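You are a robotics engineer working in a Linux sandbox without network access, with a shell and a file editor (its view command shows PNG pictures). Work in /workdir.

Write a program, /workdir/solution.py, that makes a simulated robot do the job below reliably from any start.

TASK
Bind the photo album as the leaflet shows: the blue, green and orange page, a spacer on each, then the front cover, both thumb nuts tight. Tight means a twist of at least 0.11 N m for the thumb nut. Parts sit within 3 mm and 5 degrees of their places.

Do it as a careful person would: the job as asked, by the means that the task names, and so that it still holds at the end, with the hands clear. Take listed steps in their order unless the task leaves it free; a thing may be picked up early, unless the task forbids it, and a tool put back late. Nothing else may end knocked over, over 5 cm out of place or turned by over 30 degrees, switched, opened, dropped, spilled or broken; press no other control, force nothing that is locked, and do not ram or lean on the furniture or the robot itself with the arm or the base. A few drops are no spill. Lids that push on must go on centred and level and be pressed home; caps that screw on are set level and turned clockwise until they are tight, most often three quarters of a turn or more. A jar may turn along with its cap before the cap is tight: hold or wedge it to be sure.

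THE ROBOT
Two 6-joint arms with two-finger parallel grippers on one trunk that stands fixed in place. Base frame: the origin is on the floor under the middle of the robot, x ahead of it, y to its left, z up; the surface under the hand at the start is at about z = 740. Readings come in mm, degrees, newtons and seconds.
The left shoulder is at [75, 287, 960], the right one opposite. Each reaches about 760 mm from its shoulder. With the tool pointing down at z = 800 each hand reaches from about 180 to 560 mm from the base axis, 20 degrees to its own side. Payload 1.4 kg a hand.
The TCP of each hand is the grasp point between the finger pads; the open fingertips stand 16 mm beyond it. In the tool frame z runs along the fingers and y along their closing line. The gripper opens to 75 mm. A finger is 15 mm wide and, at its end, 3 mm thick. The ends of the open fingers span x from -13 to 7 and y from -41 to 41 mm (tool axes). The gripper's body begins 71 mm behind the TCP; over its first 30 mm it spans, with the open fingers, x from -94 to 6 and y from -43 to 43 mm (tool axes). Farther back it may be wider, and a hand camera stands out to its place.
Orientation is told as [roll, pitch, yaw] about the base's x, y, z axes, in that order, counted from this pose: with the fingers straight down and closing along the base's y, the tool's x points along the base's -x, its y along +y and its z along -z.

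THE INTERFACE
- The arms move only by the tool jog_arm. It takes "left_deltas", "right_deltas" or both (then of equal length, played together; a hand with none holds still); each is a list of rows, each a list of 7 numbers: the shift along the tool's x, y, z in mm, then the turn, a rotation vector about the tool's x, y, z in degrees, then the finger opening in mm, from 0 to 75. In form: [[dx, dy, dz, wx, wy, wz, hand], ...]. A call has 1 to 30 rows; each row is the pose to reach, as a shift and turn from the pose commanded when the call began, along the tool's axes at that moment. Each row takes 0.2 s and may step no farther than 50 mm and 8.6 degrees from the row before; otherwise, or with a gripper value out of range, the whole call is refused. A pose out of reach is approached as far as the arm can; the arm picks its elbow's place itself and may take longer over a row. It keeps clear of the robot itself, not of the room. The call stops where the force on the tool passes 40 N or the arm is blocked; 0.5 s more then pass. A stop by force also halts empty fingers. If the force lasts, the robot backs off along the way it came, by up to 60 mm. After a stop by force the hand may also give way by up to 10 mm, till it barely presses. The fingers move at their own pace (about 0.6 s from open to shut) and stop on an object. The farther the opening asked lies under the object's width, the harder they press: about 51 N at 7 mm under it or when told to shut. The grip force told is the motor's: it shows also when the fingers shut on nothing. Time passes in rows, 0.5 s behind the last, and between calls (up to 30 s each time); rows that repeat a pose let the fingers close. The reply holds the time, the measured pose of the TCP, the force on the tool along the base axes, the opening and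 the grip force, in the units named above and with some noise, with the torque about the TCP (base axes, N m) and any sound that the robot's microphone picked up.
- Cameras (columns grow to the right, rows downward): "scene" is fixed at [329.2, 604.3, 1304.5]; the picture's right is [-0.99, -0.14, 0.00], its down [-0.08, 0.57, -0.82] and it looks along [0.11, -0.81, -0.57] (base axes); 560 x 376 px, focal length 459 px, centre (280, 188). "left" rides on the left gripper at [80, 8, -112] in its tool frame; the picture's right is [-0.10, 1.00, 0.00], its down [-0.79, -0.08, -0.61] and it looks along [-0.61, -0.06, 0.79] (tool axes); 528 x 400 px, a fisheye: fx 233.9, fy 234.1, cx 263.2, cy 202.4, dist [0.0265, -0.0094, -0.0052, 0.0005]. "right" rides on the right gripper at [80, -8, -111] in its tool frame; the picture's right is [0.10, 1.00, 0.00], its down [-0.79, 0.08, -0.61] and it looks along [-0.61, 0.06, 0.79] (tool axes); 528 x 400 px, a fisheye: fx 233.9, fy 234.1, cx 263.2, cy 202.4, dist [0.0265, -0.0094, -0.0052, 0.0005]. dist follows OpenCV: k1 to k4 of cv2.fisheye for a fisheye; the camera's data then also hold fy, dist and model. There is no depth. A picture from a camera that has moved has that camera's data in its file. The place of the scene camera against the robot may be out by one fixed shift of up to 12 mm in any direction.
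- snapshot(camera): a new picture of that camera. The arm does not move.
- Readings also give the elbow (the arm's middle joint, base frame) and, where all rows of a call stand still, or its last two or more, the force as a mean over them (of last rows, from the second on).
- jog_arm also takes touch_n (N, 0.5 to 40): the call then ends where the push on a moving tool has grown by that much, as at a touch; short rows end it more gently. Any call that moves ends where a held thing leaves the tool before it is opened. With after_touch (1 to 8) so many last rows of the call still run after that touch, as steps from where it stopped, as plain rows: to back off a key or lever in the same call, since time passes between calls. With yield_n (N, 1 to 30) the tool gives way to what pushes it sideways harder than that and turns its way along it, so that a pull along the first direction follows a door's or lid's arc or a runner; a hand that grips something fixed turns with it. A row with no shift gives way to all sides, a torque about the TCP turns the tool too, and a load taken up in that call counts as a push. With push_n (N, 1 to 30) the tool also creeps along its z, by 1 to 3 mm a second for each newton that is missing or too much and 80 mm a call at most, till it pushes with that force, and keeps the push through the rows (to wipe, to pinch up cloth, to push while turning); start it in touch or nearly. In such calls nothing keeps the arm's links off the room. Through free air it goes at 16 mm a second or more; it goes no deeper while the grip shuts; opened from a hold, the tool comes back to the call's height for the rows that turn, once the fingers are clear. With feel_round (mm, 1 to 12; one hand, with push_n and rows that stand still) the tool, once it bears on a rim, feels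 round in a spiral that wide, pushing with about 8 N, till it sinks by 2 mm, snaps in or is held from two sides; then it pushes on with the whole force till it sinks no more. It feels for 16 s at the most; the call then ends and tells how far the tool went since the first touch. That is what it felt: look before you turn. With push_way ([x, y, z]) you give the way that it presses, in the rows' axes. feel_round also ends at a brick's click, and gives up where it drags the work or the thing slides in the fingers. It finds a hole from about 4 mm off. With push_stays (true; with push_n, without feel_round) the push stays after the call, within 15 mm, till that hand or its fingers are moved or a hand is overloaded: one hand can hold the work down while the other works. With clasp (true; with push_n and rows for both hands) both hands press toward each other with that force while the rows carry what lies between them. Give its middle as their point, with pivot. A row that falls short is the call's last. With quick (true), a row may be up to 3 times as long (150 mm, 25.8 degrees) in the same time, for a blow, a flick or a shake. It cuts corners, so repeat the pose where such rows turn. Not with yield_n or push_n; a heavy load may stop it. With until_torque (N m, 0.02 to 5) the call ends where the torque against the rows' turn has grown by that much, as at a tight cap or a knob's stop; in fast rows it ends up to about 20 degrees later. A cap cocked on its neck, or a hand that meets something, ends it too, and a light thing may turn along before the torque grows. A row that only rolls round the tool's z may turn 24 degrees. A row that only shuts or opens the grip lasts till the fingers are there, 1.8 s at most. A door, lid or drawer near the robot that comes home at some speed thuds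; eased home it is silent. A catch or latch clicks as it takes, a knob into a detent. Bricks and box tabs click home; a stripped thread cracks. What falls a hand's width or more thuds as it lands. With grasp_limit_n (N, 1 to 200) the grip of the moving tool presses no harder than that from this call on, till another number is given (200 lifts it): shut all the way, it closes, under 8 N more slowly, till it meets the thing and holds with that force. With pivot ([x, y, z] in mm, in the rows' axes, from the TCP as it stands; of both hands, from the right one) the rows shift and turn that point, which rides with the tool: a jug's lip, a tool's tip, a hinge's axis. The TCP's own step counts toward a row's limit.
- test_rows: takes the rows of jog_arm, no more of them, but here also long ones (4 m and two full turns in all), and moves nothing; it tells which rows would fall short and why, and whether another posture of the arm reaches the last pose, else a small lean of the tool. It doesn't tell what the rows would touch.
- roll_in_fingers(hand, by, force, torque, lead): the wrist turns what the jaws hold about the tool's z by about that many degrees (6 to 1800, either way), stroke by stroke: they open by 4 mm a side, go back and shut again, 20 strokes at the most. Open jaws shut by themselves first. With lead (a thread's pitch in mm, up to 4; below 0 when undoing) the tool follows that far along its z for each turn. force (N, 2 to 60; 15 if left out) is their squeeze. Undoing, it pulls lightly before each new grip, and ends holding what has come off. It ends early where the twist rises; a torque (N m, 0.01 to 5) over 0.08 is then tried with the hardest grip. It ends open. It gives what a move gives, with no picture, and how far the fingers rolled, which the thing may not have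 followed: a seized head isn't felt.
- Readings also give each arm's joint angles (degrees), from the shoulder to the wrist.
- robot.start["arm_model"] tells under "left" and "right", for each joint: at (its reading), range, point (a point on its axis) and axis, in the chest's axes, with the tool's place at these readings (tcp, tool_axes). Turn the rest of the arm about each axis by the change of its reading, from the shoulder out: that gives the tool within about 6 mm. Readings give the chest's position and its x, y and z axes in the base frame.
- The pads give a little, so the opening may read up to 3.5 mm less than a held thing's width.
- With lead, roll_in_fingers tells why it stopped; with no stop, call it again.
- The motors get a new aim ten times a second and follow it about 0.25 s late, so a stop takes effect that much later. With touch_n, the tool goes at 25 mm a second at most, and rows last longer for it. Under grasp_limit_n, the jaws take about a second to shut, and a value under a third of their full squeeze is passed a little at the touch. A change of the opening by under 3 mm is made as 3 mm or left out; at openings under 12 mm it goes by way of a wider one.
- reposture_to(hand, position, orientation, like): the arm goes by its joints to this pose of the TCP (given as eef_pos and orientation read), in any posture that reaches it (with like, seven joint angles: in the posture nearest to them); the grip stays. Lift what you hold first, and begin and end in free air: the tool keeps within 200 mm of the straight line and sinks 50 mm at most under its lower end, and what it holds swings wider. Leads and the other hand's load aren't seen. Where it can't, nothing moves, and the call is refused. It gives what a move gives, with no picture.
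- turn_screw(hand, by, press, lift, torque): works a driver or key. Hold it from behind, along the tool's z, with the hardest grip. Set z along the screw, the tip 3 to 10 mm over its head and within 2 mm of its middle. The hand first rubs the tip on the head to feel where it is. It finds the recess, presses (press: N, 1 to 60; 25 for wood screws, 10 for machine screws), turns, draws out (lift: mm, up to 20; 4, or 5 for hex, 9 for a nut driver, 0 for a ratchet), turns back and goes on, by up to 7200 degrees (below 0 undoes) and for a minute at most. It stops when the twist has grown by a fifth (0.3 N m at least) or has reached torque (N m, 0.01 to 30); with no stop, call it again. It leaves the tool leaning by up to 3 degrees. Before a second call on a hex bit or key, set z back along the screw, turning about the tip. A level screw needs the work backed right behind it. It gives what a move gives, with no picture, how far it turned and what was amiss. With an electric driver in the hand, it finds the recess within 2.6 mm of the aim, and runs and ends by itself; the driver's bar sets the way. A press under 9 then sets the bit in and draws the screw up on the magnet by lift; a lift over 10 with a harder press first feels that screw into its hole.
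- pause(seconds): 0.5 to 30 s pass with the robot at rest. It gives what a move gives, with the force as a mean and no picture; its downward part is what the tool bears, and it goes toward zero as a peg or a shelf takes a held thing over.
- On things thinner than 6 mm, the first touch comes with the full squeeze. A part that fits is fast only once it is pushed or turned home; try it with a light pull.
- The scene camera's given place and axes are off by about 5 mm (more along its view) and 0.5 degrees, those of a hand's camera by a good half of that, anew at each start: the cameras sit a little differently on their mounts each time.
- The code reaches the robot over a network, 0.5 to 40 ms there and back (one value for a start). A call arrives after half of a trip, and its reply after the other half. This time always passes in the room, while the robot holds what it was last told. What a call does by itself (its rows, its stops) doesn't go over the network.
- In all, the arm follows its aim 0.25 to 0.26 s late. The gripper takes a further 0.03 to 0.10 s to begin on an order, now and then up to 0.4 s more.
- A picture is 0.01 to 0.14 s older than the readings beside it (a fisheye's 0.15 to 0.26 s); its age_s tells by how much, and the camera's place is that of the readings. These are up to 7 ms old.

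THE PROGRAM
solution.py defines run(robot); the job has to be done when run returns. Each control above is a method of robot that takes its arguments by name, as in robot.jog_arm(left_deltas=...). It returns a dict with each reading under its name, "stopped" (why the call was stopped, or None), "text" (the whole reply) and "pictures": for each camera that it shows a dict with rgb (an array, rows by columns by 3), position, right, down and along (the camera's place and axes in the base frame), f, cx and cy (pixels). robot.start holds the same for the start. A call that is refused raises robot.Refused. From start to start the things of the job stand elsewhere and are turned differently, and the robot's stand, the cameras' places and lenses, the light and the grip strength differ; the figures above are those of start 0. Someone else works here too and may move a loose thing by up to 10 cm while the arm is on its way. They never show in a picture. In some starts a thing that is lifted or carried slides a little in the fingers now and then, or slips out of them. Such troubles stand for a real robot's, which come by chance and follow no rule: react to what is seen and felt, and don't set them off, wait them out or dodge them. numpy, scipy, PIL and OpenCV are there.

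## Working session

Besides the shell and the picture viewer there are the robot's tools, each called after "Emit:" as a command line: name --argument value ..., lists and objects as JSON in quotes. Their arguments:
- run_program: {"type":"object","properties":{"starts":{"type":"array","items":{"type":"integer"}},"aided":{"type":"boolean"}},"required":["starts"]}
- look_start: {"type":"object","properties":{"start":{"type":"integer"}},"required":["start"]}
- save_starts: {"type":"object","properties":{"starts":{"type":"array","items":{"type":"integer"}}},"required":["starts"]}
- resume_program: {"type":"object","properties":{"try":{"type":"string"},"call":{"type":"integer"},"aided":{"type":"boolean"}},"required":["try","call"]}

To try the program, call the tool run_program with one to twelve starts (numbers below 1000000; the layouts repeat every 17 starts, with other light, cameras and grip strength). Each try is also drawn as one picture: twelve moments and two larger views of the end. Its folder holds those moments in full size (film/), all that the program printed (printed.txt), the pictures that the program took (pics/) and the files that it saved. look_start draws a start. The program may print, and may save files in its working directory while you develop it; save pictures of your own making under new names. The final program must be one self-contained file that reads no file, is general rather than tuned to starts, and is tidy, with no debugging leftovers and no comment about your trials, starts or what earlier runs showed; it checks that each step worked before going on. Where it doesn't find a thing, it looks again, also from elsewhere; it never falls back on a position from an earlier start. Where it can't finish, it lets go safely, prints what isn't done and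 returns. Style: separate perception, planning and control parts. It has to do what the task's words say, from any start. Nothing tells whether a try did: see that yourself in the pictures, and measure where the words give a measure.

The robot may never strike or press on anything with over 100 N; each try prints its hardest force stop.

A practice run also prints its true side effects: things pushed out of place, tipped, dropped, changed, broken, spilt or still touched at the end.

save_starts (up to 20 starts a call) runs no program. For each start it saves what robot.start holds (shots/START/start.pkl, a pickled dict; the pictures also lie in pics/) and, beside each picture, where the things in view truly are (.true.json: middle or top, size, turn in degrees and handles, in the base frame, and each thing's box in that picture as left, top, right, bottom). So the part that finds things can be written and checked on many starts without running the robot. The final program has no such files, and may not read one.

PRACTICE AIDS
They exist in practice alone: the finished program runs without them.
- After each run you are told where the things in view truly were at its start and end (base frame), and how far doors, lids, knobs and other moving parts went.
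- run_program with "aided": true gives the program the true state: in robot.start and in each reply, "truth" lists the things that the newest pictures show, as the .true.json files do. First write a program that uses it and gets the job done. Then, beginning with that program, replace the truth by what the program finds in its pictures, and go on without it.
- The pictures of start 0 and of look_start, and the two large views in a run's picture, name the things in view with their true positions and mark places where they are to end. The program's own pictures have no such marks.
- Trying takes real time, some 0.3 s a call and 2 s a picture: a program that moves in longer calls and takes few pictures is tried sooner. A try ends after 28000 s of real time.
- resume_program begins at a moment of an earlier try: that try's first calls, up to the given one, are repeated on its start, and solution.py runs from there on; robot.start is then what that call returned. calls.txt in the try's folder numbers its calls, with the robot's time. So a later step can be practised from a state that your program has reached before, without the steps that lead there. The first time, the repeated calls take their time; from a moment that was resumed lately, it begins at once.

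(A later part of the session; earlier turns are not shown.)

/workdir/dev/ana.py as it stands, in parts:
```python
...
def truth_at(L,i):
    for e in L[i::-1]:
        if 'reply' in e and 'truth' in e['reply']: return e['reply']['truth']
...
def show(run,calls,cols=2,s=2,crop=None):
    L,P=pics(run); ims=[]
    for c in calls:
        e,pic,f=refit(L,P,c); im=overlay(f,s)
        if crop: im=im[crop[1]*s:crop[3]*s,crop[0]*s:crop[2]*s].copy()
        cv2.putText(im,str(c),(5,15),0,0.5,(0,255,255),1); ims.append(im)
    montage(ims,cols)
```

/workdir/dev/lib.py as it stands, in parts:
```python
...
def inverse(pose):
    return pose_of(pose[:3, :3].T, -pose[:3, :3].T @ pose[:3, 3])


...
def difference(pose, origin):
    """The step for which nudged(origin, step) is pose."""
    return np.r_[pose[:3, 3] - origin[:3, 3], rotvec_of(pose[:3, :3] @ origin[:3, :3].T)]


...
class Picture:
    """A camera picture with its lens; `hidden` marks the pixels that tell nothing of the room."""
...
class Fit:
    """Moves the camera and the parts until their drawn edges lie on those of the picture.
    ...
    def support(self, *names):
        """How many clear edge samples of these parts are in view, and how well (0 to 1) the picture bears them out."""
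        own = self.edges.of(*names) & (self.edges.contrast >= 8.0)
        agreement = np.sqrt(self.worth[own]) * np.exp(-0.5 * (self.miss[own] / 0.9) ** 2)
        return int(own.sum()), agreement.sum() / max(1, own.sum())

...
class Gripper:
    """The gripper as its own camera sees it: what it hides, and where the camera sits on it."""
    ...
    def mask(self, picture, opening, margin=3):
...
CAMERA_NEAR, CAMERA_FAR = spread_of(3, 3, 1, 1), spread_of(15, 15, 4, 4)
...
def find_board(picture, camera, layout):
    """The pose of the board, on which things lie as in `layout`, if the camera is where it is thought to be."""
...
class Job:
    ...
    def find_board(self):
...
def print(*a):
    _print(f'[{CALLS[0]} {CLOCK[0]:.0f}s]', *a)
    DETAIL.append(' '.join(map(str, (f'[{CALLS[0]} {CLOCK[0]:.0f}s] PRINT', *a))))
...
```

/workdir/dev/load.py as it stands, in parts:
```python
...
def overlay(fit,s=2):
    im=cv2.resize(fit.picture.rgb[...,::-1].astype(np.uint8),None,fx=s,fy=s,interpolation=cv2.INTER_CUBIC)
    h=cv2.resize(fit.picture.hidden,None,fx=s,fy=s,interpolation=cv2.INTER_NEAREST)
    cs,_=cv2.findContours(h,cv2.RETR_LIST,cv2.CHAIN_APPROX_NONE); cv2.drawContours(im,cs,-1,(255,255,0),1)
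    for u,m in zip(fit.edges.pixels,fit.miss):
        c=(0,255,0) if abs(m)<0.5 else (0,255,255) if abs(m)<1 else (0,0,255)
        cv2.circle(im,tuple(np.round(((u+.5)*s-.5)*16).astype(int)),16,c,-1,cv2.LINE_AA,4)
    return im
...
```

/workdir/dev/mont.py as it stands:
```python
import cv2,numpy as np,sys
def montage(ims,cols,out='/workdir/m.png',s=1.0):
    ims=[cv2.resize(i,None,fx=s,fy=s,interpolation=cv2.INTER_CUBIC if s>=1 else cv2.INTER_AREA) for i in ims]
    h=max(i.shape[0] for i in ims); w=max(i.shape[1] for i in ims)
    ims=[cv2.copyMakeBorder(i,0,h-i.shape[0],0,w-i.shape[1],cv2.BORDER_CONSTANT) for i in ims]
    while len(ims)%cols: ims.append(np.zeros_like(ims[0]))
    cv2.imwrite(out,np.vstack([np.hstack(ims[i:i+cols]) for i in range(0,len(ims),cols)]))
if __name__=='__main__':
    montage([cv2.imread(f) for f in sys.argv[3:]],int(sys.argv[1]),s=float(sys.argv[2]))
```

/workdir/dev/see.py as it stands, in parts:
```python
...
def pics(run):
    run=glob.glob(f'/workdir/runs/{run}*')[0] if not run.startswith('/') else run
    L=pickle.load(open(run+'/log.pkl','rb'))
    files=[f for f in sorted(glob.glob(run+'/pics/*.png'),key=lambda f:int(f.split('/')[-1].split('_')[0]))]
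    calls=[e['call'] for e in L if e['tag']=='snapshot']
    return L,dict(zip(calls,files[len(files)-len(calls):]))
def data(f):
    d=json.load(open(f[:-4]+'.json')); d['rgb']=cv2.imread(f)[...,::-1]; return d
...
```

```bash
cd /workdir/dev; cat p5_plan.py p6_arm.py; cat trace.py main.py build.py
```

```text
# ======================================================================
# Planning: grasps, carries, places to put things down, and views
# ======================================================================

FINGERTIP = 15.6
TRAVEL_Z = MAT_Z + POST_TOP + 47
FINGER_ROOM = 18.0
LEANS, TURNING_LEANS = (0, 7, 14, 21, 28, 35, -10), (0, 7, 14)

# For each kind: the handle's middle on the face that it stands on, its width, the yaws at which the
# fingers can close on it, and the turns about the upright that make no difference to the part.
Handle = namedtuple('Handle', 'foot width yaws turns')
HANDLES = {
    'blue': Handle((-12, -4, 3), 26.0, range(0, 360, 15), (0,)),
    'green': Handle((-12, -4, 3), 24.5, range(0, 360, 90), (0,)),
    'orange': Handle((-12, -4, 3), 26.0, range(30, 360, 60), (0,)),
    'front': Handle((13, -8, 4), 38.0, (0, 180), (0,)),
    'spacer': Handle((0, 0, 0), 18.0, (0, 180), (0, 180)),
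    'nut': Handle((0, 0, 1.5), 20.0, range(0, 360, 30), range(0, 360, 30)),
}

# An arm takes a part with a grasp and brings it to `end`, which is on the posts or on the way there.
Carry = namedtuple('Carry', 'cost arm grasp end')


def grasp_pose(kind, yaw, lean):
    """The tool's pose in a part's frame, with the fingertips just clear of the face under the handle."""
    rotation = tool_rotation(0, -lean, yaw)
    contact = np.array([1.3 + 0.1 * lean, 0, FINGERTIP])
    lowest = min((rotation @ ((x, 0, FINGERTIP) - contact))[2] for x in (-3.9, 6.8))
    return pose_of(rotation, np.add(HANDLES[kind].foot, (0, 0, 1.0 - lowest)) - rotation @ contact)


def raised(tool):
    return shifted(tool, z=max(0.0, TRAVEL_Z - tool[2, 3]))


class Relief:
    """How high the known things stand, anywhere on the table."""

    def __init__(self, poses):
        self.board = poses['board']
        self.plan = Plan(self.board[:3, 3], (300, 460), 2.0)
        self.drawing = Drawing(self.plan, np.eye(4), poses)

    def under(self, points):
        return self.drawing.height_at(self.plan.project(points))

    def hinders(self, tool, opening):
        """Whether something stands where the fingers or the camera are to be."""
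        side = opening / 2 + 4
        fingers = [(x, y, FINGERTIP - max(0, -4 - x)) for x in range(-16, 9, 3) for y in np.linspace(-side, side, 17)]
        camera = [(x, y, -85) for x in range(60, 106, 3) for y in range(-36, 37, 3)]
        points = apply(tool, fingers + camera)
        return np.any(self.under(points) > points[:, 2] + 1.0)

    def free_racks(self, kind):
        """Poses at which a page or a cover can lie on a rack."""
        poses = [self.board @ flat_pose(x, y, RACK_HEIGHT, yaw) for x, y in RACKS for yaw in range(0, 360, 30)]
        return [pose for pose in poses if kind not in ('nut', 'spacer')
                and self.under(apply(pose, footprint(kind))).max() < pose[2, 3] + 0.5]

    def free_mat(self, kind):
        """Poses at which a part can lie on the bare mat, with room round it."""
        inner, outer = footprint(kind), footprint(kind, 16 if kind in ('nut', 'spacer') else 5)
        poses = [self.board @ flat_pose(x, y, 0, yaw) for x in range(-115, 116, 15) for y in range(-280, 281, 15)
                 for yaw in ((0,) if kind == 'nut' else (0, 90))]
        return [pose for pose in poses if self.under(apply(pose, outer)).max() < MAT_Z + 0.5
                and self.under(apply(pose, inner)).min() > MAT_Z - 0.5]


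def grasp_costs(arms, kind, pose, relief=None):
    """{(arm, yaw, lean): cost} of the grasps with which a part can be reached at this pose, and lifted."""
    costs = {}
    for yaw in HANDLES[kind].yaws:
        for lean in LEANS:
            tool = pose @ grasp_pose(kind, yaw, lean)
            extra = abs(heading_of(tool)) / 90 + (tilt_of(tool) / 20) ** 2
            if relief and relief.hinders(tool, HANDLES[kind].width + FINGER_ROOM):
                extra += 20 if relief.hinders(tool, HANDLES[kind].width + 6) else 4
            for arm in arms:
                strain = arm.bias.strain(tool)
                if strain < np.inf:
                    strain += arm.bias.strain(raised(tool))
                if strain < np.inf:
                    costs[arm, yaw, lean] = strain / 2 + extra
    return costs


def best_carry(kind, at_start, at_end, end):
    best = Carry(np.inf, None, None, None)
    for (arm, yaw, lean), cost in at_start.items():
        for twist in HANDLES[kind].turns:
            total = cost + at_end.get((arm, (yaw + twist) % 360, lean), np.inf)
            if total < best.cost:
                best = Carry(total, arm, grasp_pose(kind, yaw, lean), end @ flat_pose(0, 0, 0, twist))
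    return best


def plan_carry(arms, scene, name):
    """The next carry that brings a part towards its goal, and whether it ends there. Where no grasp of
    either hand suits both ends, the part is put down on the way, to be taken anew."""
    kind, start, goal = kind_of(name), scene.poses[name], scene.goal(name)
    relief = Relief(scene.without(name))
    at_start = grasp_costs(arms, kind, start, None if scene.on_posts(name) else relief)
    at_goal = {(arm, yaw, lean): cost + (max(0, lean - 14) / 5) ** 2
               for (arm, yaw, lean), cost in grasp_costs(arms, kind, goal).items()}
    if kind == 'nut':
        at_goal = {(arm, yaw, lean): cost for (arm, yaw, lean), cost in at_goal.items() if lean in TURNING_LEANS
                   and all((arm, (yaw - turned) % 360, lean) in at_goal for turned in (30, 60, 90))}
    best, direct = best_carry(kind, at_start, at_goal, goal), True
    detour = 4.0
    if best.cost > detour + min(at_start.values(), default=0) + min(at_goal.values(), default=0):
        on_mat = sorted(relief.free_mat(kind),
                        key=lambda pose: max(np.linalg.norm((pose[:3, 3] - arm.chain.points[0])[:2]) for arm in arms))
        for place in relief.free_racks(kind) + on_mat[:24:3]:
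            at_place = grasp_costs(arms, kind, place)
            first, second = best_carry(kind, at_start, at_place, place), best_carry(kind, at_place, at_goal, goal)
            if first.cost + second.cost + detour < best.cost:
                best, direct = first._replace(cost=first.cost + second.cost + detour), False
    if best.arm is None:
        raise Trouble(f'no hand can bring {name} to its place')
    return best, direct


def nearest_rest(arm, scene):
    """The nearest free place at which an arm can put down what it holds."""
    here, kind = scene.poses[scene.held], kind_of(scene.held)
    relief = Relief(scene.without(scene.held))
    places = [place @ flat_pose(0, 0, 0, twist) for place in relief.free_racks(kind) + relief.free_mat(kind)
              for twist in HANDLES[kind].turns]
    for place in sorted(places, key=lambda place: np.linalg.norm(difference(place, here))):
        tool = place @ inverse(scene.in_hand)
        if arm.bias.strain(tool) + arm.bias.strain(raised(tool)) < 8:
            return place
    raise Trouble(f'there is no place to put down {scene.held}')


def beside_posts(scene, pose, tool):
    """A pose near one over the posts at which the held part does not hide their tips from the camera."""
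    if kind_of(scene.held) == 'nut':
        return shifted(pose, *turn([0, 0, heading_of(tool)]) @ (17, 0, 0))
    return shifted(pose, *scene.poses['back'][:3, :3] @ (0, -30, 0))


class Turning:
    """How a hand turns a nut: strokes from the `first` heading to the `last`, with the fingertips clear of the cover."""

    def __init__(self, arm, seat, lean, first=0.0, last=0.0):
        self.arm, self.seat, self.lean, self.first, self.last = arm, seat, lean, first, last

    def tool(self, heading):
        return flat_pose(*self.seat[:2, 3], self.seat[2, 3] + 2.0, heading) @ grasp_pose('nut', 0, self.lean)

    def arc(self, start, end, pace):
        return [self.tool(heading) for heading in np.linspace(start, end, int(abs(end - start) / pace) + 2)[1:]]


def plan_turning(arms, seat):
    headings, options = np.arange(-165, 166, 15), []
    for arm in arms:
        for lean in TURNING_LEANS:
            tools = [Turning(arm, seat, lean).tool(heading) for heading in headings]
            strains = np.array([arm.bias.strain(tool) + arm.bias.strain(raised(tool)) for tool in tools]) / 2
            options += [(strains[k:k + count].max() + (lean / 7) ** 2 - count,
                         Turning(arm, seat, lean, headings[k + count - 1], headings[k]))
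                        for count in range(7, 14) for k in range(len(headings) - count + 1)]
    cost, turning = min(options, key=lambda option: option[0])
    if cost == np.inf:
        raise Trouble('no hand can turn the nut')
    return turning


def plan_view(arms, point, height):
    """An arm and a tool pose `height` above the mat, from which the camera looks past the fingertips at a point."""
    options = []
    for arm in arms:
        for yaw in range(-60, 61, 20):
            for lean in (0, 12, 24, -12, -24):
                rotation = tool_rotation(0, -lean, yaw)
                sight = rotation @ -arm.gripper.mount[:3, 3]
                tool = pose_of(rotation, (point[0], point[1], MAT_Z) + sight * height / sight[2])
                options.append((arm.bias.strain(tool) + abs(yaw) / 60 + (lean / 14) ** 2, arm, tool))
    cost, arm, tool = min(options, key=lambda option: option[0])
    if cost == np.inf:
        raise Trouble(f'no camera can be aimed at {np.round(point[:2])}')
    return arm, tool


def search_points(scene, name):
    """Where to look for a part: where it was last seen, round that, and then all over the board."""
    last = scene.poses[name][:3, 3]
    near = [last + step for step in ((0, 0, 0), (-70, 0, 0), (20, 80, 0), (20, -80, 0))]
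    return near + list(apply(scene.poses['board'], [(x, y, 0) for y in (0, -260, 260) for x in (-110, 50)]))


# ======================================================================
# Control: one arm
# ======================================================================

class Arm:
    """Moves an arm to true poses. Its joints stick, so exact poses are come at with a run-up from one side."""
    LAG = np.array([0.11, 0.45, 0.3, 0.35, 0.32, 0.19])
    RUN_UP = np.array([0.8, 1.6, 1.6, 1.6, 1.2, 1.0])

    def __init__(self, robot, side):
        self.robot, self.side = robot, side
        chest = pose_of(np.array(robot.start['chest axes']).T, robot.start['chest position'])
        self.chain = Chain(robot.start['arm_model'][side], chest)
        self.bias = Bias(self.chain)
        self.note(robot.start)
        self.aim, self.grip, self.sense = self.joints, 75.0, np.ones(6)
        self.parked = False
        camera = Picture(robot.start['pictures'][side]).told_pose
        self.gripper = Gripper(inverse(self.chain.forward(self.joints)) @ camera)

    def note(self, reply):
        told = pose_of(tool_rotation(*reply[f'{self.side}_orientation']), reply[f'{self.side}_eef_pos'])
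        rounded = np.array(reply[f'{self.side}_joint angles'])[self.chain.used]
        exact = self.chain.solve(told, rounded)
        self.joints = rounded if exact is None else exact
        self.opening = reply[f'{self.side}_opening']
        self.force = np.array(reply[f'{self.side}_wrist_force'])  # dev
        self.twist = reply[f'{self.side}_ft_torque'][2]

    @property
    def pose(self):
        return self.bias.true_pose(self.joints)

    @property
    def camera(self):
        return self.pose @ self.gripper.mount

    def picture(self):
        picture = Picture(self.robot.snapshot(camera=self.side)['pictures'][self.side])
        trace('snapshot', self, None)  # dev
        self.gripper.mask(picture, self.opening)
        return picture

    def joints_for(self, pose):
        joints = self.bias.joints_for(pose, self.chain.zero)
        if joints is None or np.any(joints < self.chain.low) or np.any(joints > self.chain.high):
            raise Trouble(f'the {self.side} arm does not reach {np.round(pose[:3, 3])}')
        return joints

    def send(self, aims, expected=None, **options):
        """Plays one row for each set of joint angles. Gives True if the `expected` stop came."""
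        self.parked = False
        for first in range(0, len(aims), 30):
            command = inverse(self.chain.forward(self.aim))
            steps = [command @ self.chain.forward(aim) for aim in aims[first:first + 30]]
            rows = [[*map(float, np.r_[step[:3, 3], rotvec_of(step)]), float(self.grip)] for step in steps]
            try:
                reply = self.robot.jog_arm(**{f'{self.side}_deltas': rows}, **options)
            except self.robot.Refused as refusal:
                raise Trouble(f'the {self.side} arm refused a move: {refusal}')
            self.note(reply)
            self.aim = self.joints if reply['stopped'] else aims[first + len(rows) - 1]
            trace('jog', self, reply, rows=len(rows))  # dev
            if reply['stopped']:
                if expected and expected in reply['stopped']:
                    return True
                raise Trouble(f'the {self.side} arm {reply["stopped"]}')
        return False

    def line(self, start, end, pace):
        """Joint angles, row by row, that take the TCP straight from one posture to another at `pace` mm a row."""
        poses = [self.chain.forward(joints) for joints in np.linspace(start, end, 5)]
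        way = (poses[-1] - poses[0])[:3, 3]
        angle = sum(np.linalg.norm(difference(b, a)[3:]) for a, b in zip(poses, poses[1:]))
        count = int(np.ceil(max(np.linalg.norm(way) / pace, angle / 5.5, np.abs(end - start).max() / 5, 1)))
        shares = np.arange(1, count) / count
        if pace > 10:
            shares = (shares + 0.5 - 0.5 * np.cos(np.pi * shares)) / 2
        aims = []
        for share in shares:
            between = start + share * (end - start)
            aim = self.chain.solve(pose_of(self.chain.forward(between)[:3, :3], poses[0][:3, 3] + share * way), between)
            aims.append(between if aim is None else aim)
        return aims + [end]

    def aims_for(self, poses):
        """Joint angles to command for a row of poses, each a little beyond by what the joint will lag."""
        aims, last = [], self.aim
        for pose in poses:
            joints = self.joints_for(pose)
            aims.append(joints + self.LAG * np.tanh((joints - last) / 0.5))
            last = joints
        return aims

    def go(self, legs):
        """Goes through (joint angles, pace) legs and comes to rest."""
        aims = [self.aim]
        for aim, pace in legs:
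            aims += self.line(aims[-1], aim, pace)
        self.send(aims[1:] + aims[-1:])

    def move(self, *poses, pace=28.0):
        self.go([(aim, pace) for aim in self.aims_for(poses)])

    def settle(self, pose, via=()):
        """Comes down on a pose in free air so that each joint's friction acts the same way every time."""
        joints = self.joints_for(pose)
        rise = self.joints_for(shifted(pose, z=8)) - joints
        self.sense = np.r_[1, np.sign(rise[1:4]), 1, 1]
        aim = joints - self.LAG * self.sense
        above = aim + rise + self.RUN_UP * self.sense
        self.go([(on_way, 28.0) for on_way in self.aims_for(via)] + [(above, 20.0)] * 3 + [(aim, 2.5)])
        drift = self.joints - joints
        self.aim = self.aim + np.clip(drift * (0.4 if np.abs(drift).max() < 0.6 else 1.0), -1.5, 1.5)

    def sink(self, pose, pace=2.0):
        """Goes on downward after settle()."""
        self.go([(self.joints_for(pose) - self.LAG * self.sense, pace)])

    def set_grip(self, opening):
        self.grip = opening
        self.send([self.aim] * 2)

    def swing(self, poses, grip, **options):
        """Sets the grip, then goes quickly through poses that are a row apart."""
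        self.grip = grip
        return self.send([self.aim] + self.aims_for(poses), quick=True, **options)

    def rise(self):
        here = self.pose
        if here[2, 3] < TRAVEL_Z - 3:
            self.move(shifted(here, z=min(15, TRAVEL_Z - here[2, 3])), raised(here), pace=10)

    def park(self):
        if not self.parked:
            outward = 1 if self.side == 'left' else -1
            self.move(raised(self.pose), pose_of(tool_rotation(0, 0, 20 * outward), (270, 400 * outward, 960)))
            self.parked = True


import pickle, time, traceback
LOG = []
CALLS = [0]
CLOCK = [0.0]
TRUTH = [[]]
def trace(tag, arm, reply, **more):
    if tag in ('jog', 'snapshot'):
        CALLS[0] += 1
    entry = dict(tag=tag, call=CALLS[0], **more)
    if arm is not None:
        entry.update(side=arm.side, joints=arm.joints, aim=arm.aim, pose=arm.pose, opening=arm.opening, mount=arm.gripper.mount)
    if reply is not None:
        entry['reply'] = {k: v for k, v in reply.items() if k not in ('pictures',)}
        CLOCK[0] = reply.get('t', 0); TRUTH[0] = reply.get('truth', [])
        if reply.get('stopped'): say('STOP', reply['stopped'], arm.pose[:3, 3])
        for line in reply.get('text', '').split('\n'):
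            if 'sound' in line.lower() or 'heard' in line.lower(): say('SOUND', line)
    LOG.append(entry)
def truth_of(word):
    return [(t['centre'], t['yaw'], t['tilt']) for t in TRUTH[0] if word in t['name'] and t['centre'][2] > 770]
_print = print
DETAIL = []
def print(*a):
    _print(f'[{CALLS[0]} {CLOCK[0]:.0f}s]', *a)
    DETAIL.append(' '.join(map(str, (f'[{CALLS[0]} {CLOCK[0]:.0f}s] PRINT', *a))))
def say(*a):
    with np.printoptions(precision=2, suppress=True, linewidth=300):
        DETAIL.append(' '.join(map(str, [f'[{CALLS[0]} {CLOCK[0]:.0f}s]', *[round(float(x), 2) if isinstance(x, (float, np.floating)) else x for x in a]])))
    with open('detail.txt', 'a') as f:
        f.write('\n'.join(DETAIL) + '\n'); DETAIL.clear()
def report_look(scene, arm, fit, spreads, needed, unseen, count, support):
    shown = list(spreads)
    stats = {n: np.r_[fit.support(n), fit.resemblance(n)] for n in spreads}
    words = ['  look', arm.side[0], 'cam', difference(fit.camera, fit.start['camera']).round(1), 'room', count, support]
    for n in shown: words += ['|', n, difference(fit.poses[n], fit.start[n]).round(1), stats[n], 'UNSEEN' if n in unseen else '']
    say(*words)
    trace('look', arm, None, poses=dict(fit.poses), before=dict(fit.start), camera=fit.camera, held=scene.held, stats=stats, needed=needed, room=(count, support))
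def dump():
    say('end')
    pickle.dump(LOG, open('log.pkl', 'wb'))
def checkpoint(job, left):
    state = dict(calls=CALLS[0], left=left, scene=vars(job.scene), active=job.arms.index(job.arm), turned=job.turned,
                 arms=[{**{k: v for k, v in vars(a).items() if k != 'robot'}, 'chain': vars(a.chain), 'bias': {k: v for k, v in vars(a.bias).items() if k != 'chain'}, 'gripper': vars(a.gripper)} for a in job.arms])
    pickle.dump(state, open(f'state{CALLS[0]}.pkl', 'wb'))
    say('checkpoint')
def restore(robot, path):
    state = pickle.load(open(path, 'rb'))
    job = Job.__new__(Job); job.robot = robot; job.scene = Scene(); vars(job.scene).update(state['scene']); job.arms = []
    for s in state['arms']:
        a = Arm.__new__(Arm); a.robot = robot
        a.chain = Chain.__new__(Chain); vars(a.chain).update(s.pop('chain'))
        a.bias = Bias(a.chain); vars(a.bias).update(s.pop('bias'))
        a.gripper = Gripper(None); vars(a.gripper).update(s.pop('gripper'))
        vars(a).update(s); job.arms.append(a)
    job.arm = job.arms[state['active']]; job.turned = state['turned']
    CALLS[0] = state['calls']
    return job, job.steps()[-state['left']:]
_run = run
def run(robot):
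    try:
        _run(robot)
    except Exception:
        say(traceback.format_exc()); raise
    finally:
        dump()
import glob,sys,re
# build.py [main file]  -> dev build ; build.py final -> tidy build
src=''.join(open(f).read() for f in sorted(glob.glob('/workdir/dev/p[0-9]_*.py')))
if sys.argv[1]=='final':
    src=''.join(l for l in src.splitlines(True) if not l.rstrip().endswith('# dev'))
else:
    src+='\n\n'+open('/workdir/dev/trace.py').read()+'\n\n'+open('/workdir/dev/'+sys.argv[1]).read()
compile(src,'s','exec')
open('/workdir/solution.py','w').write(src)
```

```bash
cd /workdir/runs; cut -c1-420 015_start178/detail.txt | head -50; ls 015_start178 015_start178/pics | head -50
```

```text
[0 0s] ===== find the kit
[0 0s] checkpoint
[0 0s] ===== calibrate the left hand
[3 6s]   look l cam [ 5.5  0.4 -1.8  0.3 -0.3  0.1] room 1545 0.63 | nut2 [-0.  -0.4  0.   0.  -0.   0. ] [51.    0.75  0.97  0.94]  | spacer3 [-0.5  0.5 -0.  -0.   0.  -0.1] [81.    0.59  0.92  0.93] UNSEEN | nut1 [-0.2  0.1 -0.   0.  -0.   0. ] [50.    0.73  0.98  0.95]  | spacer1 [-0.5  0.1 -0.  -0.  -0.  -0.2] [95.    0.48  0.92  0.93] UNSEEN | orange [-0.3 -0.1 -0.  -0.1  0.  -0.1] [224.     0.66   0.97   0.87] 
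[10 12s] calibration 0.77 [-4.49  1.71 -0.11 -0.11  0.04 -0.13]
[11 12s]   look l cam [-3.1 -1.3  0.3 -0.2  0.1 -0.3] room 1181 0.63
[11 12s] checkpoint
[11 12s] ===== calibrate the right hand
[14 22s]   look r cam [-0.  -2.2 -2.8 -0.6  1.6 -0.9] room 1306 0.27 | front [ 0. -0.  0.  0. -0. -0.] [17.    0.03  0.82  0.37] UNSEEN | spacer1 [ 0.4 -0.1  0.   0.   0.  -0. ] [53.    0.35  0.84  0.57] UNSEEN | spacer2 [ 0.3 -0.6  0.  -0.   0.   0.2] [99.    0.38  0.89  0.7 ] UNSEEN | spacer3 [-0.4 -0.3 -0.  -0.   0.   0.6] [106.     0.43   0.9    0.62] UNSEEN
[14 22s]   look r cam [10.2  7.7  1.4 -0.1  3.  -4.5] room 1280 0.26 | front [-0.2 -0.1 -0.  -0.   0.   0.2] [20.    0.29  0.89  0.69] UNSEEN | spacer1 [-0.1 -0.9  0.   0.  -0.  -0.1] [50.    0.28  0.84  0.52] UNSEEN | spacer2 [ 0.2 -1.3  0.  -0.  -0.  -0.9] [87.    0.42  0.9   0.72] UNSEEN | spacer3 [ 0.9 -0.2  0.  -0.  -0.  -0.4] [106.     0.46   0.91   0.83] UNSEEN
[14 22s] PRINT Trying to calibrate the right hand: the board is not where it was
[16 24s] ===== calibrate the right hand
[22 44s]   look r cam [-2.4 -2.3 -2.3 -0.7  1.8 -0.6] room 1215 0.29 | nut2 [-0.3 -0.1 -0.  -0.  -0.   0. ] [50.    0.24  0.15 -0.04] UNSEEN | spacer3 [ 0.1  1.1 -0.  -0.   0.   0.4] [95.    0.4   0.91  0.67] UNSEEN | nut1 [-0.  -0.1  0.   0.   0.   0. ] [50.    0.3  -0.06 -0.21] UNSEEN | spacer1 [-0.2  0.6 -0.  -0.  -0.  -0.2] [46.    0.35  0.85  0.55] UNSEEN | orange [ 2.   0.5  0.  -0.   0.   1.1] [167.     0.15  
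[22 44s]   look r cam [ 5.5  1.5 -5.1  0.6  1.4 -4.2] room 1286 0.23 | nut2 [ 0.8  0.5  0.   0.   0.  -0. ] [51.    0.56  0.93  0.84]  | spacer3 [-0.4 -0.5  0.   0.  -0.  -1.1] [105.     0.41   0.9    0.73] UNSEEN | nut1 [ 0.1 -0.1  0.   0.   0.  -0. ] [50.    0.29  0.94  0.46] UNSEEN | spacer1 [-0.3 -1.3  0.   0.   0.   0.5] [51.    0.3   0.84  0.52] UNSEEN | orange [ 0.4 -0.1  0.   0.  -0.   0.6] [188.     0.15   0
[22 44s] PRINT Trying to calibrate the right hand: the board is not where it was
[24 48s] ===== calibrate the right hand
[30 68s]   look r cam [-1.8 -2.3 -2.1 -0.8  2.2 -0.7] room 1243 0.3 | nut2 [-0.2 -0.1 -0.  -0.  -0.  -0. ] [50.    0.24  0.36  0.02] UNSEEN | spacer3 [-0.1  0.4 -0.  -0.   0.   0.7] [92.    0.38  0.91  0.7 ] UNSEEN | nut1 [-0.2 -0.1 -0.   0.  -0.  -0. ] [51.    0.26  0.03 -0.16] UNSEEN | spacer1 [-0.1  0.4 -0.  -0.  -0.   0. ] [52.    0.32  0.86  0.57] UNSEEN | orange [ 0.8 -0.1  0.  -0.   0.   0.1] [164.     0.19   
[30 68s]   look r cam [ 8.2  3.5  1.2  0.1  2.9 -4. ] room 1316 0.27 | nut2 [ 0.1  0.8 -0.   0.   0.  -0. ] [51.    0.57  0.94  0.9 ]  | spacer3 [ 0.3 -0.5  0.  -0.  -0.  -0.1] [106.     0.44   0.91   0.81] UNSEEN | nut1 [ 0.2 -0.3  0.   0.   0.  -0. ] [51.    0.32  0.95  0.63] UNSEEN | spacer1 [-0.  -1.6  0.   0.   0.   0.2] [51.    0.3   0.85  0.54] UNSEEN | orange [-2.6  0.8 -0.   0.  -0.  -1.4] [185.     0.17   0
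[30 68s] PRINT Trying to calibrate the right hand: the board is not where it was
[32 71s] ===== calibrate the right hand
[38 91s]   look r cam [-1.6 -2.2 -2.8 -0.8  1.6 -0.6] room 1232 0.28 | nut2 [ 0.3  0.2  0.  -0.   0.  -0. ] [51.    0.31 -0.42 -0.11] UNSEEN | spacer3 [-0.3 -0.1 -0.  -0.  -0.   0.2] [106.     0.41   0.9    0.63] UNSEEN | nut1 [ 0.3 -0.3  0.   0.  -0.  -0. ] [50.    0.19 -0.64 -0.43] UNSEEN | spacer1 [ 0.4  0.4  0.  -0.   0.   0.1] [52.    0.34  0.84  0.56] UNSEEN | orange [ 2.7  0.6  0.  -0.   0.   1.9] [163.     0.
[38 91s]   look r cam [  9.5   5.2 -10.4   0.5   0.2  -4.9] room 1317 0.22 | nut2 [ 0.2 -0.6  0.   0.  -0.  -0. ] [51.    0.26  0.86  0.46] UNSEEN | spacer3 [ 0.1 -0.2  0.   0.  -0.  -1.1] [106.     0.4    0.9    0.68] UNSEEN | nut1 [ 0.4 -0.3  0.   0.   0.   0. ] [50.    0.24  0.87  0.15] UNSEEN | spacer1 [-0.9 -0.7 -0.   0.  -0.  -0.1] [54.    0.3   0.84  0.6 ] UNSEEN | orange [-0.2  0.2  0.   0.   0.   0.3] [186. 
[38 91s] PRINT Trying to calibrate the right hand: the board is not where it was
[40 94s] ===== calibrate the right hand
[46 114s]   look r cam [-2.  -2.1 -1.5 -0.7  2.2 -0.8] room 1214 0.29 | nut2 [-0.2 -0.1 -0.   0.  -0.   0. ] [50.    0.2   0.33  0.02] UNSEEN | spacer3 [ 0.   1.4 -0.  -0.   0.   0.7] [88.    0.4   0.91  0.7 ] UNSEEN | nut1 [-0.4  0.1 -0.  -0.   0.   0. ] [50.    0.29 -0.08 -0.18] UNSEEN | spacer1 [-0.2  0.6 -0.  -0.  -0.   0. ] [52.    0.33  0.85  0.54] UNSEEN | orange [ 1.9  0.5  0.  -0.   0.   1.1] [163.     0.16 
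[46 114s]   look r cam [ 10.8   4.4 -10.    0.1   0.4  -4.2] room 1306 0.22 | nut2 [-0.1  0.2 -0.  -0.   0.   0. ] [51.    0.25  0.69  0.19] UNSEEN | spacer3 [-0.3 -0.8  0.   0.  -0.  -1.1] [106.     0.42   0.9    0.63] UNSEEN | nut1 [-0.1  0.4 -0.  -0.  -0.   0. ] [49.    0.28  0.58  0.02] UNSEEN | spacer1 [ 1.1 -1.3  0.   0.   0.   0.1] [56.    0.33  0.83  0.59] UNSEEN | orange [-1.1  0.  -0.   0.  -0.  -0.2] [182.
[46 114s] PRINT Trying to calibrate the right hand: the board is not where it was
[48 117s] ===== calibrate the right hand
[54 138s]   look r cam [-1.  -2.1 -2.1 -0.7  2.2 -0.8] room 1221 0.29 | nut2 [-0.2 -0.2  0.   0.  -0.  -0. ] [50.    0.21  0.15 -0.01] UNSEEN | spacer3 [ 0.   0.9 -0.  -0.   0.   0.7] [97.    0.38  0.91  0.69] UNSEEN | nut1 [-0.6 -0.2 -0.   0.   0.   0. ] [51.    0.3  -0.21 -0.2 ] UNSEEN | spacer1 [-0.1  0.4 -0.  -0.  -0.  -0. ] [46.    0.37  0.85  0.56] UNSEEN | orange [ 1.7  0.5  0.  -0.   0.   0.5] [159.     0.16 
[54 138s]   look r cam [ 6.3  4.5  0.6  0.1  2.7 -4.1] room 1279 0.29 | nut2 [-0.5  0.3 -0.   0.  -0.  -0. ] [51.    0.63  0.94  0.92]  | spacer3 [ 0.6 -0.7  0.  -0.  -0.  -0.4] [106.     0.46   0.91   0.83] UNSEEN | nut1 [ 2.   0.8  0.   0.   0.  -0. ] [51.    0.56  0.96  0.87]  | spacer1 [ 0.1 -0.8  0.   0.   0.   0.1] [49.    0.29  0.85  0.52] UNSEEN | orange [-2.8  0.2 -0.   0.  -0.  -1.3] [183.     0.16   0.92  
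[54 138s] PRINT Trying to calibrate the right hand: the board is not where it was
[57 145s] PRINT Not done: calibrate the right hand, put on blue, put on spacer1, put on green, put on spacer2, put on orange, put on spacer3, put on front, put on nut1, tighten nut1, put on nut2, tighten nut2, try nut1 once more
[57 145s] end
015_start178:
calls.txt
detail.txt
film
film.png
log.pkl
pics
printed.txt
solution.py
state0.pkl
state11.pkl

015_start178/pics:
000_left.json
000_left.png
000_right.json
000_right.png
000_scene.json
000_scene.png
004_left.json
004_left.png
007_left.json
007_left.png
009_left.json
009_left.png
012_left.json
012_left.png
013_left.json
013_left.png
017_right.json
017_right.png
023_left.json
023_left.png
027_right.json
027_right.png
034_left.json
034_left.png
038_right.json
038_right.png
045_left.json
045_left.png
049_right.json
049_right.png
056_left.json
056_left.png
060_right.json
060_right.png
067_left.json
067_left.png
071_right.json
```

```bash
cd /workdir/dev; cat ana.py see.py load.py
```

```text
from load import *
from see import pics,data
def truth_at(L,i):
    for e in L[i::-1]:
        if 'reply' in e and 'truth' in e['reply']: return e['reply']['truth']
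def true_pose(t):
    h=t['size'][2]
    return flat_pose(t['centre'][0],t['centre'][1],t['foot_top_z'][0],t['yaw']+90)
WORD={'blue':'page','green':'page','orange':'page','front':'front','spacer':'spacer','nut':'nut','back':'back','board':'board'}
def errors(L,i,name):
    e=L[i]; T=truth_at(L,i); b=[t for t in T if 'board' in t['name']]
    if not b: return None
    B=true_pose(b[0]); B[2,3]=749
    est=B@inverse(e['poses']['board'])@e['poses'][name]
    c=[true_pose(t) for t in T if WORD[kind_of(name)] in t['name']]
    if not c: return None
    c=min(c,key=lambda p:np.linalg.norm((p-est)[:3,3]))
    return difference(est,c)
def refit(L,P,call,levels=Fit.FINE,which=-1):
    e=[e for e in L if e['tag']=='look' and e['call']==call][which]
    pic=Picture(data(P[call])); Gripper(e['mount']).mask(pic,e['opening'])
    spread={'camera':CAMERA_NEAR}
    if e['held']: spread[e['held']]=spread_for(e['held'],GRIPPED)
    return e,pic,Fit(pic,e['camera'],e['poses'],spread,levels,held=e['held'])
def show(run,calls,cols=2,s=2,crop=None):
    L,P=pics(run); ims=[]
    for c in calls:
        e,pic,f=refit(L,P,c); im=overlay(f,s)
        if crop: im=im[crop[1]*s:crop[3]*s,crop[0]*s:crop[2]*s].copy()
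        cv2.putText(im,str(c),(5,15),0,0.5,(0,255,255),1); ims.append(im)
    montage(ims,cols)
# see.py RUN cols scale call call ...   (pictures by my call numbers)
import sys,glob,pickle,json,cv2,numpy as np
sys.path.insert(0,'/workdir/dev')
from mont import montage
def pics(run):
    run=glob.glob(f'/workdir/runs/{run}*')[0] if not run.startswith('/') else run
    L=pickle.load(open(run+'/log.pkl','rb'))
    files=[f for f in sorted(glob.glob(run+'/pics/*.png'),key=lambda f:int(f.split('/')[-1].split('_')[0]))]
    calls=[e['call'] for e in L if e['tag']=='snapshot']
    return L,dict(zip(calls,files[len(files)-len(calls):]))
def data(f):
    d=json.load(open(f[:-4]+'.json')); d['rgb']=cv2.imread(f)[...,::-1]; return d
if __name__=='__main__':
    L,P=pics(sys.argv[1]); ims=[]
    for c in sys.argv[4:]:
        im=cv2.imread(P[int(c)])[20:330,50:480].copy(); cv2.putText(im,c,(5,15),0,0.5,(0,255,255),1); ims.append(im)
    montage(ims,int(sys.argv[2]),s=float(sys.argv[3]))
import glob,sys,types
sys.path.insert(0,'/workdir/dev')
src=''.join(open(f).read() for f in sorted(glob.glob('/workdir/dev/p[0-9]_*.py')))
open('/workdir/dev/lib.py','w').write(src+'\n\n'+open('/workdir/dev/trace.py').read())
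from lib import *
from mont import montage
import pickle,time
np.set_printoptions(precision=2,suppress=True,linewidth=170)
def overlay(fit,s=2):
    im=cv2.resize(fit.picture.rgb[...,::-1].astype(np.uint8),None,fx=s,fy=s,interpolation=cv2.INTER_CUBIC)
    h=cv2.resize(fit.picture.hidden,None,fx=s,fy=s,interpolation=cv2.INTER_NEAREST)
    cs,_=cv2.findContours(h,cv2.RETR_LIST,cv2.CHAIN_APPROX_NONE); cv2.drawContours(im,cs,-1,(255,255,0),1)
    for u,m in zip(fit.edges.pixels,fit.miss):
        c=(0,255,0) if abs(m)<0.5 else (0,255,255) if abs(m)<1 else (0,0,255)
        cv2.circle(im,tuple(np.round(((u+.5)*s-.5)*16).astype(int)),16,c,-1,cv2.LINE_AA,4)
    return im
def crude_mask(pic,op=75):
    d=(75-op)*0.78
    cv2.fillPoly(pic.hidden,[np.array([(90+d,275),(192+d,160),(214+d,160),(214+d,270),(312-d,275),(312-d,160),(336-d,160),(430-d,275),(440,400),(90,400)]).astype(np.int32)],1)
def ortho(pic,cam,pose,x0,x1,y0,y1,z,res):
    X,Y=np.meshgrid(np.arange(x1,x0,-res),np.arange(y1,y0,-res),indexing='ij')
    u=pic.project(apply(inverse(cam)@pose,np.stack([X,Y,X*0+z],-1))).astype(np.float32)
    return cv2.remap(pic.rgb[...,::-1].astype(np.uint8),u[...,0],u[...,1],cv2.INTER_CUBIC)
def ticks(im,x0,x1,y0,y1,res,every=10):
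    im=im.copy()
    for x in np.arange(np.ceil(x0/every)*every,x1,every):
        for y in np.arange(np.ceil(y0/every)*every,y1,every):
            cv2.drawMarker(im,(round((y1-y)/res),round((x1-x)/res)),(255,0,255) if x==0 or y==0 else (255,255,0),cv2.MARKER_CROSS,4)
    return im
```

```bash
cd /workdir/dev; export OMP_NUM_THREADS=1 OPENBLAS_NUM_THREADS=1; cat > t38.py <<'E'
from ana import *
show('015_start178',[3,14],2,2)
E
python t38.py
```

```text
(no output)
```

View /workdir/m.png

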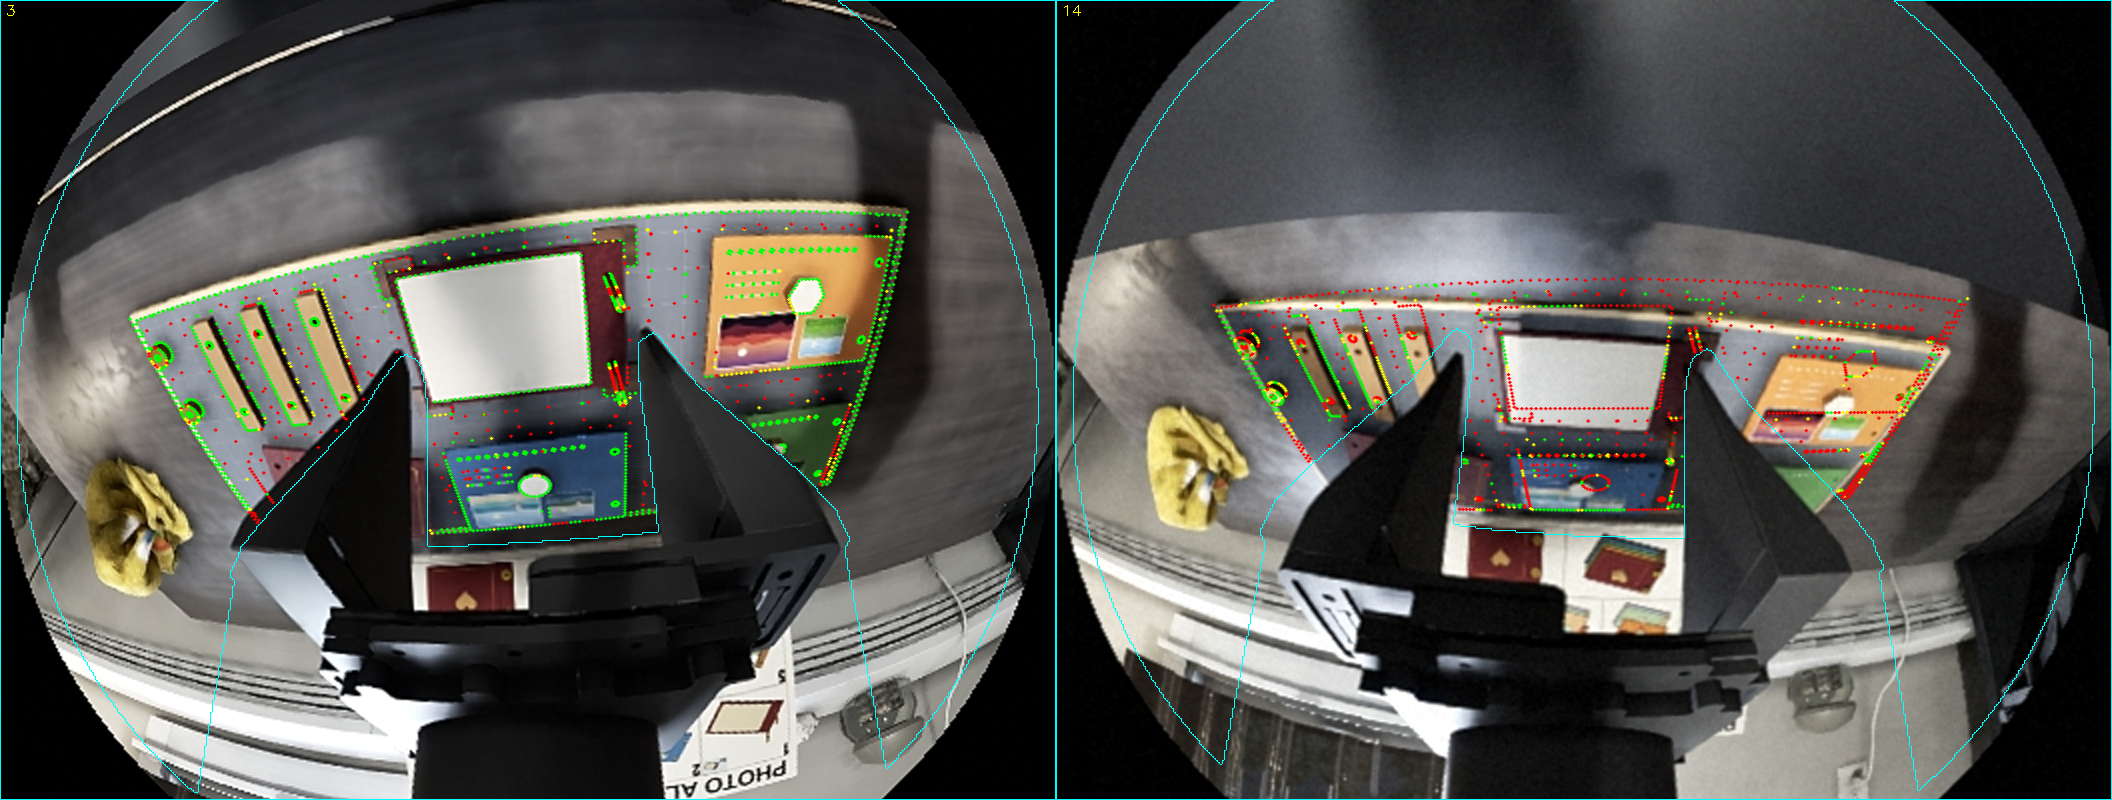

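```bash
cd /workdir/dev; export OMP_NUM_THREADS=1 OPENBLAS_NUM_THREADS=1; cat > t39.py <<'E'
from ana import *
run='/workdir/runs/015_start178'
st=pickle.load(open(run+'/state0.pkl','rb'))
for a in st['arms']: print(a['side'],len(a['bias']['views']),a['bias']['offsets'],a['bias']['shift'],a['bias']['rest'])
print(st['scene']['poses']['board'])
L,P=pics(run)
T=truth_at(L,3); print([ (t['name'],t['centre'],t['yaw']) for t in T])
e=[e for e in L if e['tag']=='look' and e['call']==14][0]
pic=Picture(data(P[14])); Gripper(e['mount']).mask(pic,e['opening'])
lay={n:inverse(e['before']['board'])@p for n,p in e['before'].items() if n!='camera'}
t=time.time()
b=find_board(pic,e['before']['camera'],lay)
print(time.time()-t)
if b is not None:
    cam=e['before']['board']@inverse(b)@e['before']['camera']
    print(difference(cam,e['before']['camera']), difference(cam,pic.told_pose))
    poses={n:p for n,p in e['before'].items() if n!='camera'}
    f=Fit(pic,cam,poses,{'camera':CAMERA_NEAR},Fit.MEDIUM); print(f.support(*poses))
    ims=[overlay(f)]
else: ims=[]
for side in ('left','right'):
    ims.append(cv2.resize(cv2.imread(run+f'/pics/000_{side}.png'),None,fx=2,fy=2))
montage(ims,3,s=0.66)
E
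python t39.py
```

```text
[0 0s] left 1 [1.66 0.32 0.31 2.3  2.42 3.67] [-2.67 -7.41  1.05] [-0.09 -0.26  0.26  0.1   0.    0.01]
[0 0s] right 1 [-2.21 -0.19 -0.97  1.   -0.99 -0.28] [-0.27 -7.82  0.97] [-0.01 -0.27  0.24  0.06  0.01 -0.01]
[0 0s] [[  1.    -0.04   0.   417.7 ]
 [  0.04   1.     0.    59.74]
 [  0.     0.     1.   749.  ]
 [  0.     0.     0.     1.  ]]Traceback (most recent call last):
  File "/workdir/dev/t39.py", line 7, in <module>
    T=truth_at(L,3); print([ (t['name'],t['centre'],t['yaw']) for t in T])
                                                    ~^^^^^^^
KeyError: 'yaw'
```

View /workdir/m.png

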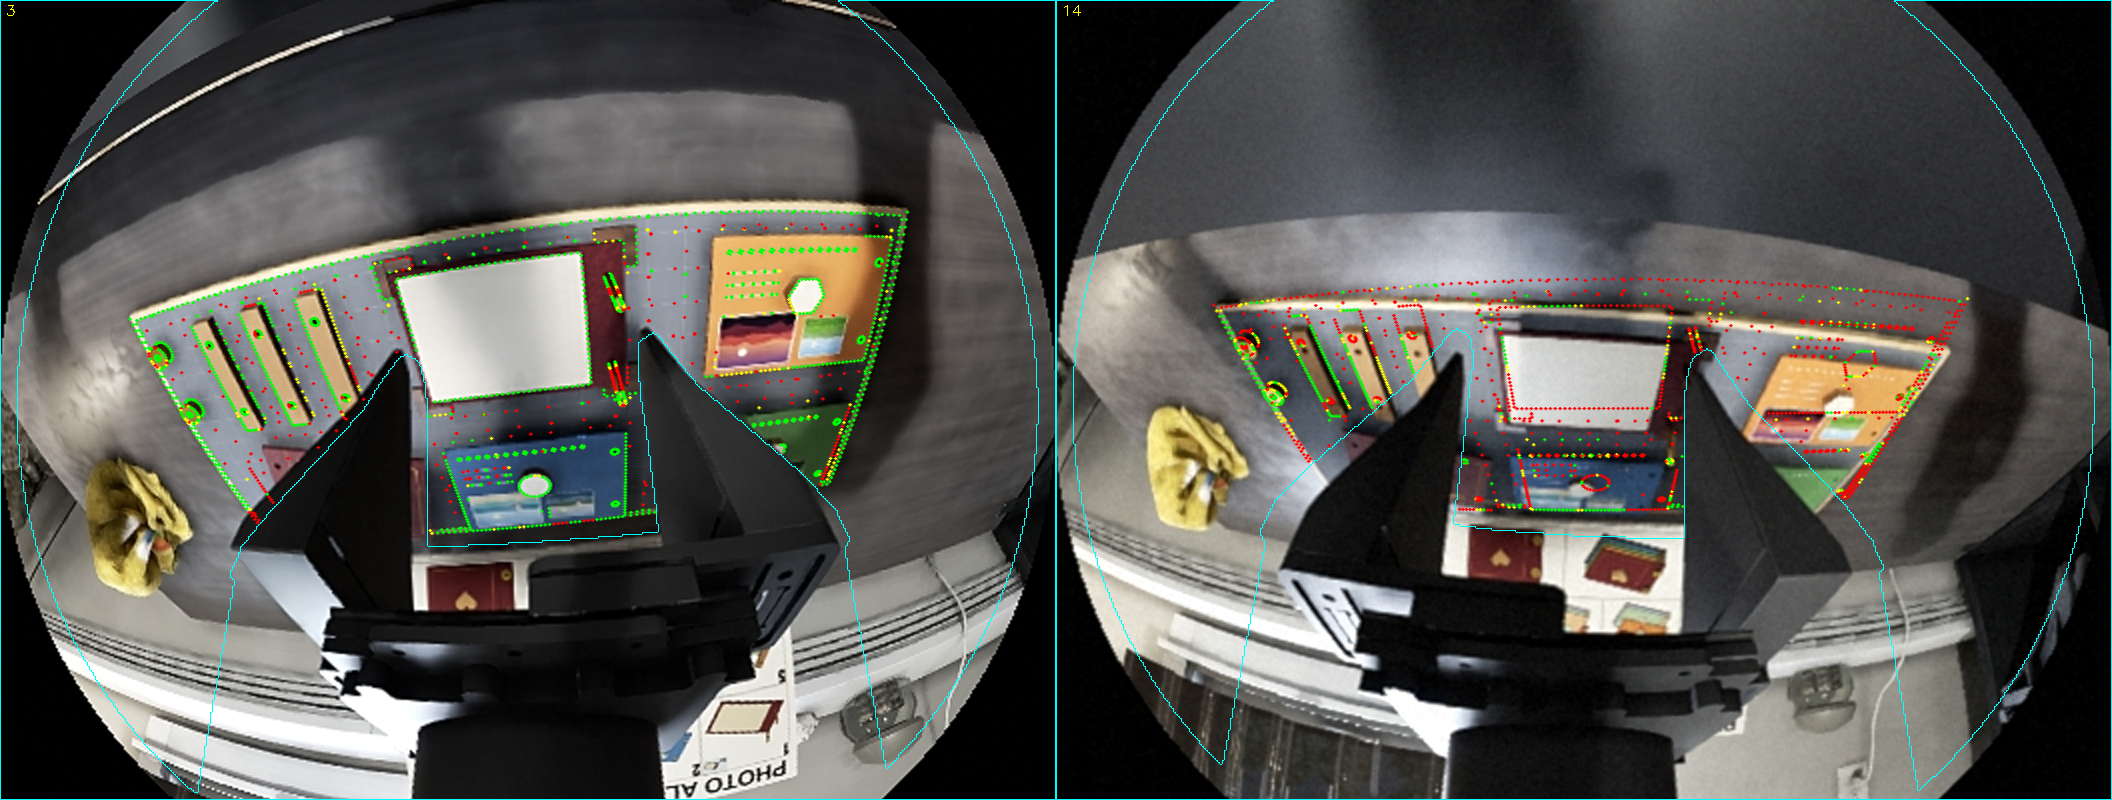

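```bash
cd /workdir/dev; export OMP_NUM_THREADS=1 OPENBLAS_NUM_THREADS=1; sed -i "s/t\['yaw'\]) for t in T/t.get('yaw')) for t in T/" t39.py; python t39.py
```

```text
[0 0s] left 1 [1.66 0.32 0.31 2.3  2.42 3.67] [-2.67 -7.41  1.05] [-0.09 -0.26  0.26  0.1   0.    0.01]
[0 0s] right 1 [-2.21 -0.19 -0.97  1.   -0.99 -0.28] [-0.27 -7.82  0.97] [-0.01 -0.27  0.24  0.06  0.01 -0.01]
[0 0s] [[  1.    -0.04   0.   417.7 ]
 [  0.04   1.     0.    59.74]
 [  0.     0.     1.   749.  ]
 [  0.     0.     0.     1.  ]]
[0 0s] [('album page', [512.0, 80.0, 762.0], -90.0), ('album spacer', [364.0, -55.0, 753.0], -90.0), ('album page', [512.0, 285.0, 762.0], -90.0), ('album spacer', [364.0, -105.0, 753.0], -90.0), ('album page', [362.0, 285.0, 762.0], -90.0), ('album spacer', [364.0, -155.0, 753.0], -90.0), ('front cover', [505.0, -96.0, 763.0], 78.0), ('thumb nut', [329.0, -215.0, 755.0], -90.0), ('thumb nut', [389.0, -215.0, 755.0], -90.0), ('back cover', [364.0, 80.0, 775.0], -90.0), ('photo album project board', [434.0, 70.0, 748.0], -90.0), ('yellow rainbow t-shirt', [544.0, -449.0, 773.0], None), ('photo album leaflet', [721.0, 115.0, 873.0], -90.0)]
[0 0s] 0.9716506004333496
[0 0s] [-33.71  -8.63 -16.02  -0.71  -0.71   0.15] [-21.49 -18.01  -7.53  -0.14   0.05  -1.66]
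[0 0s] (1193, np.float64(0.6135566572585898))
```

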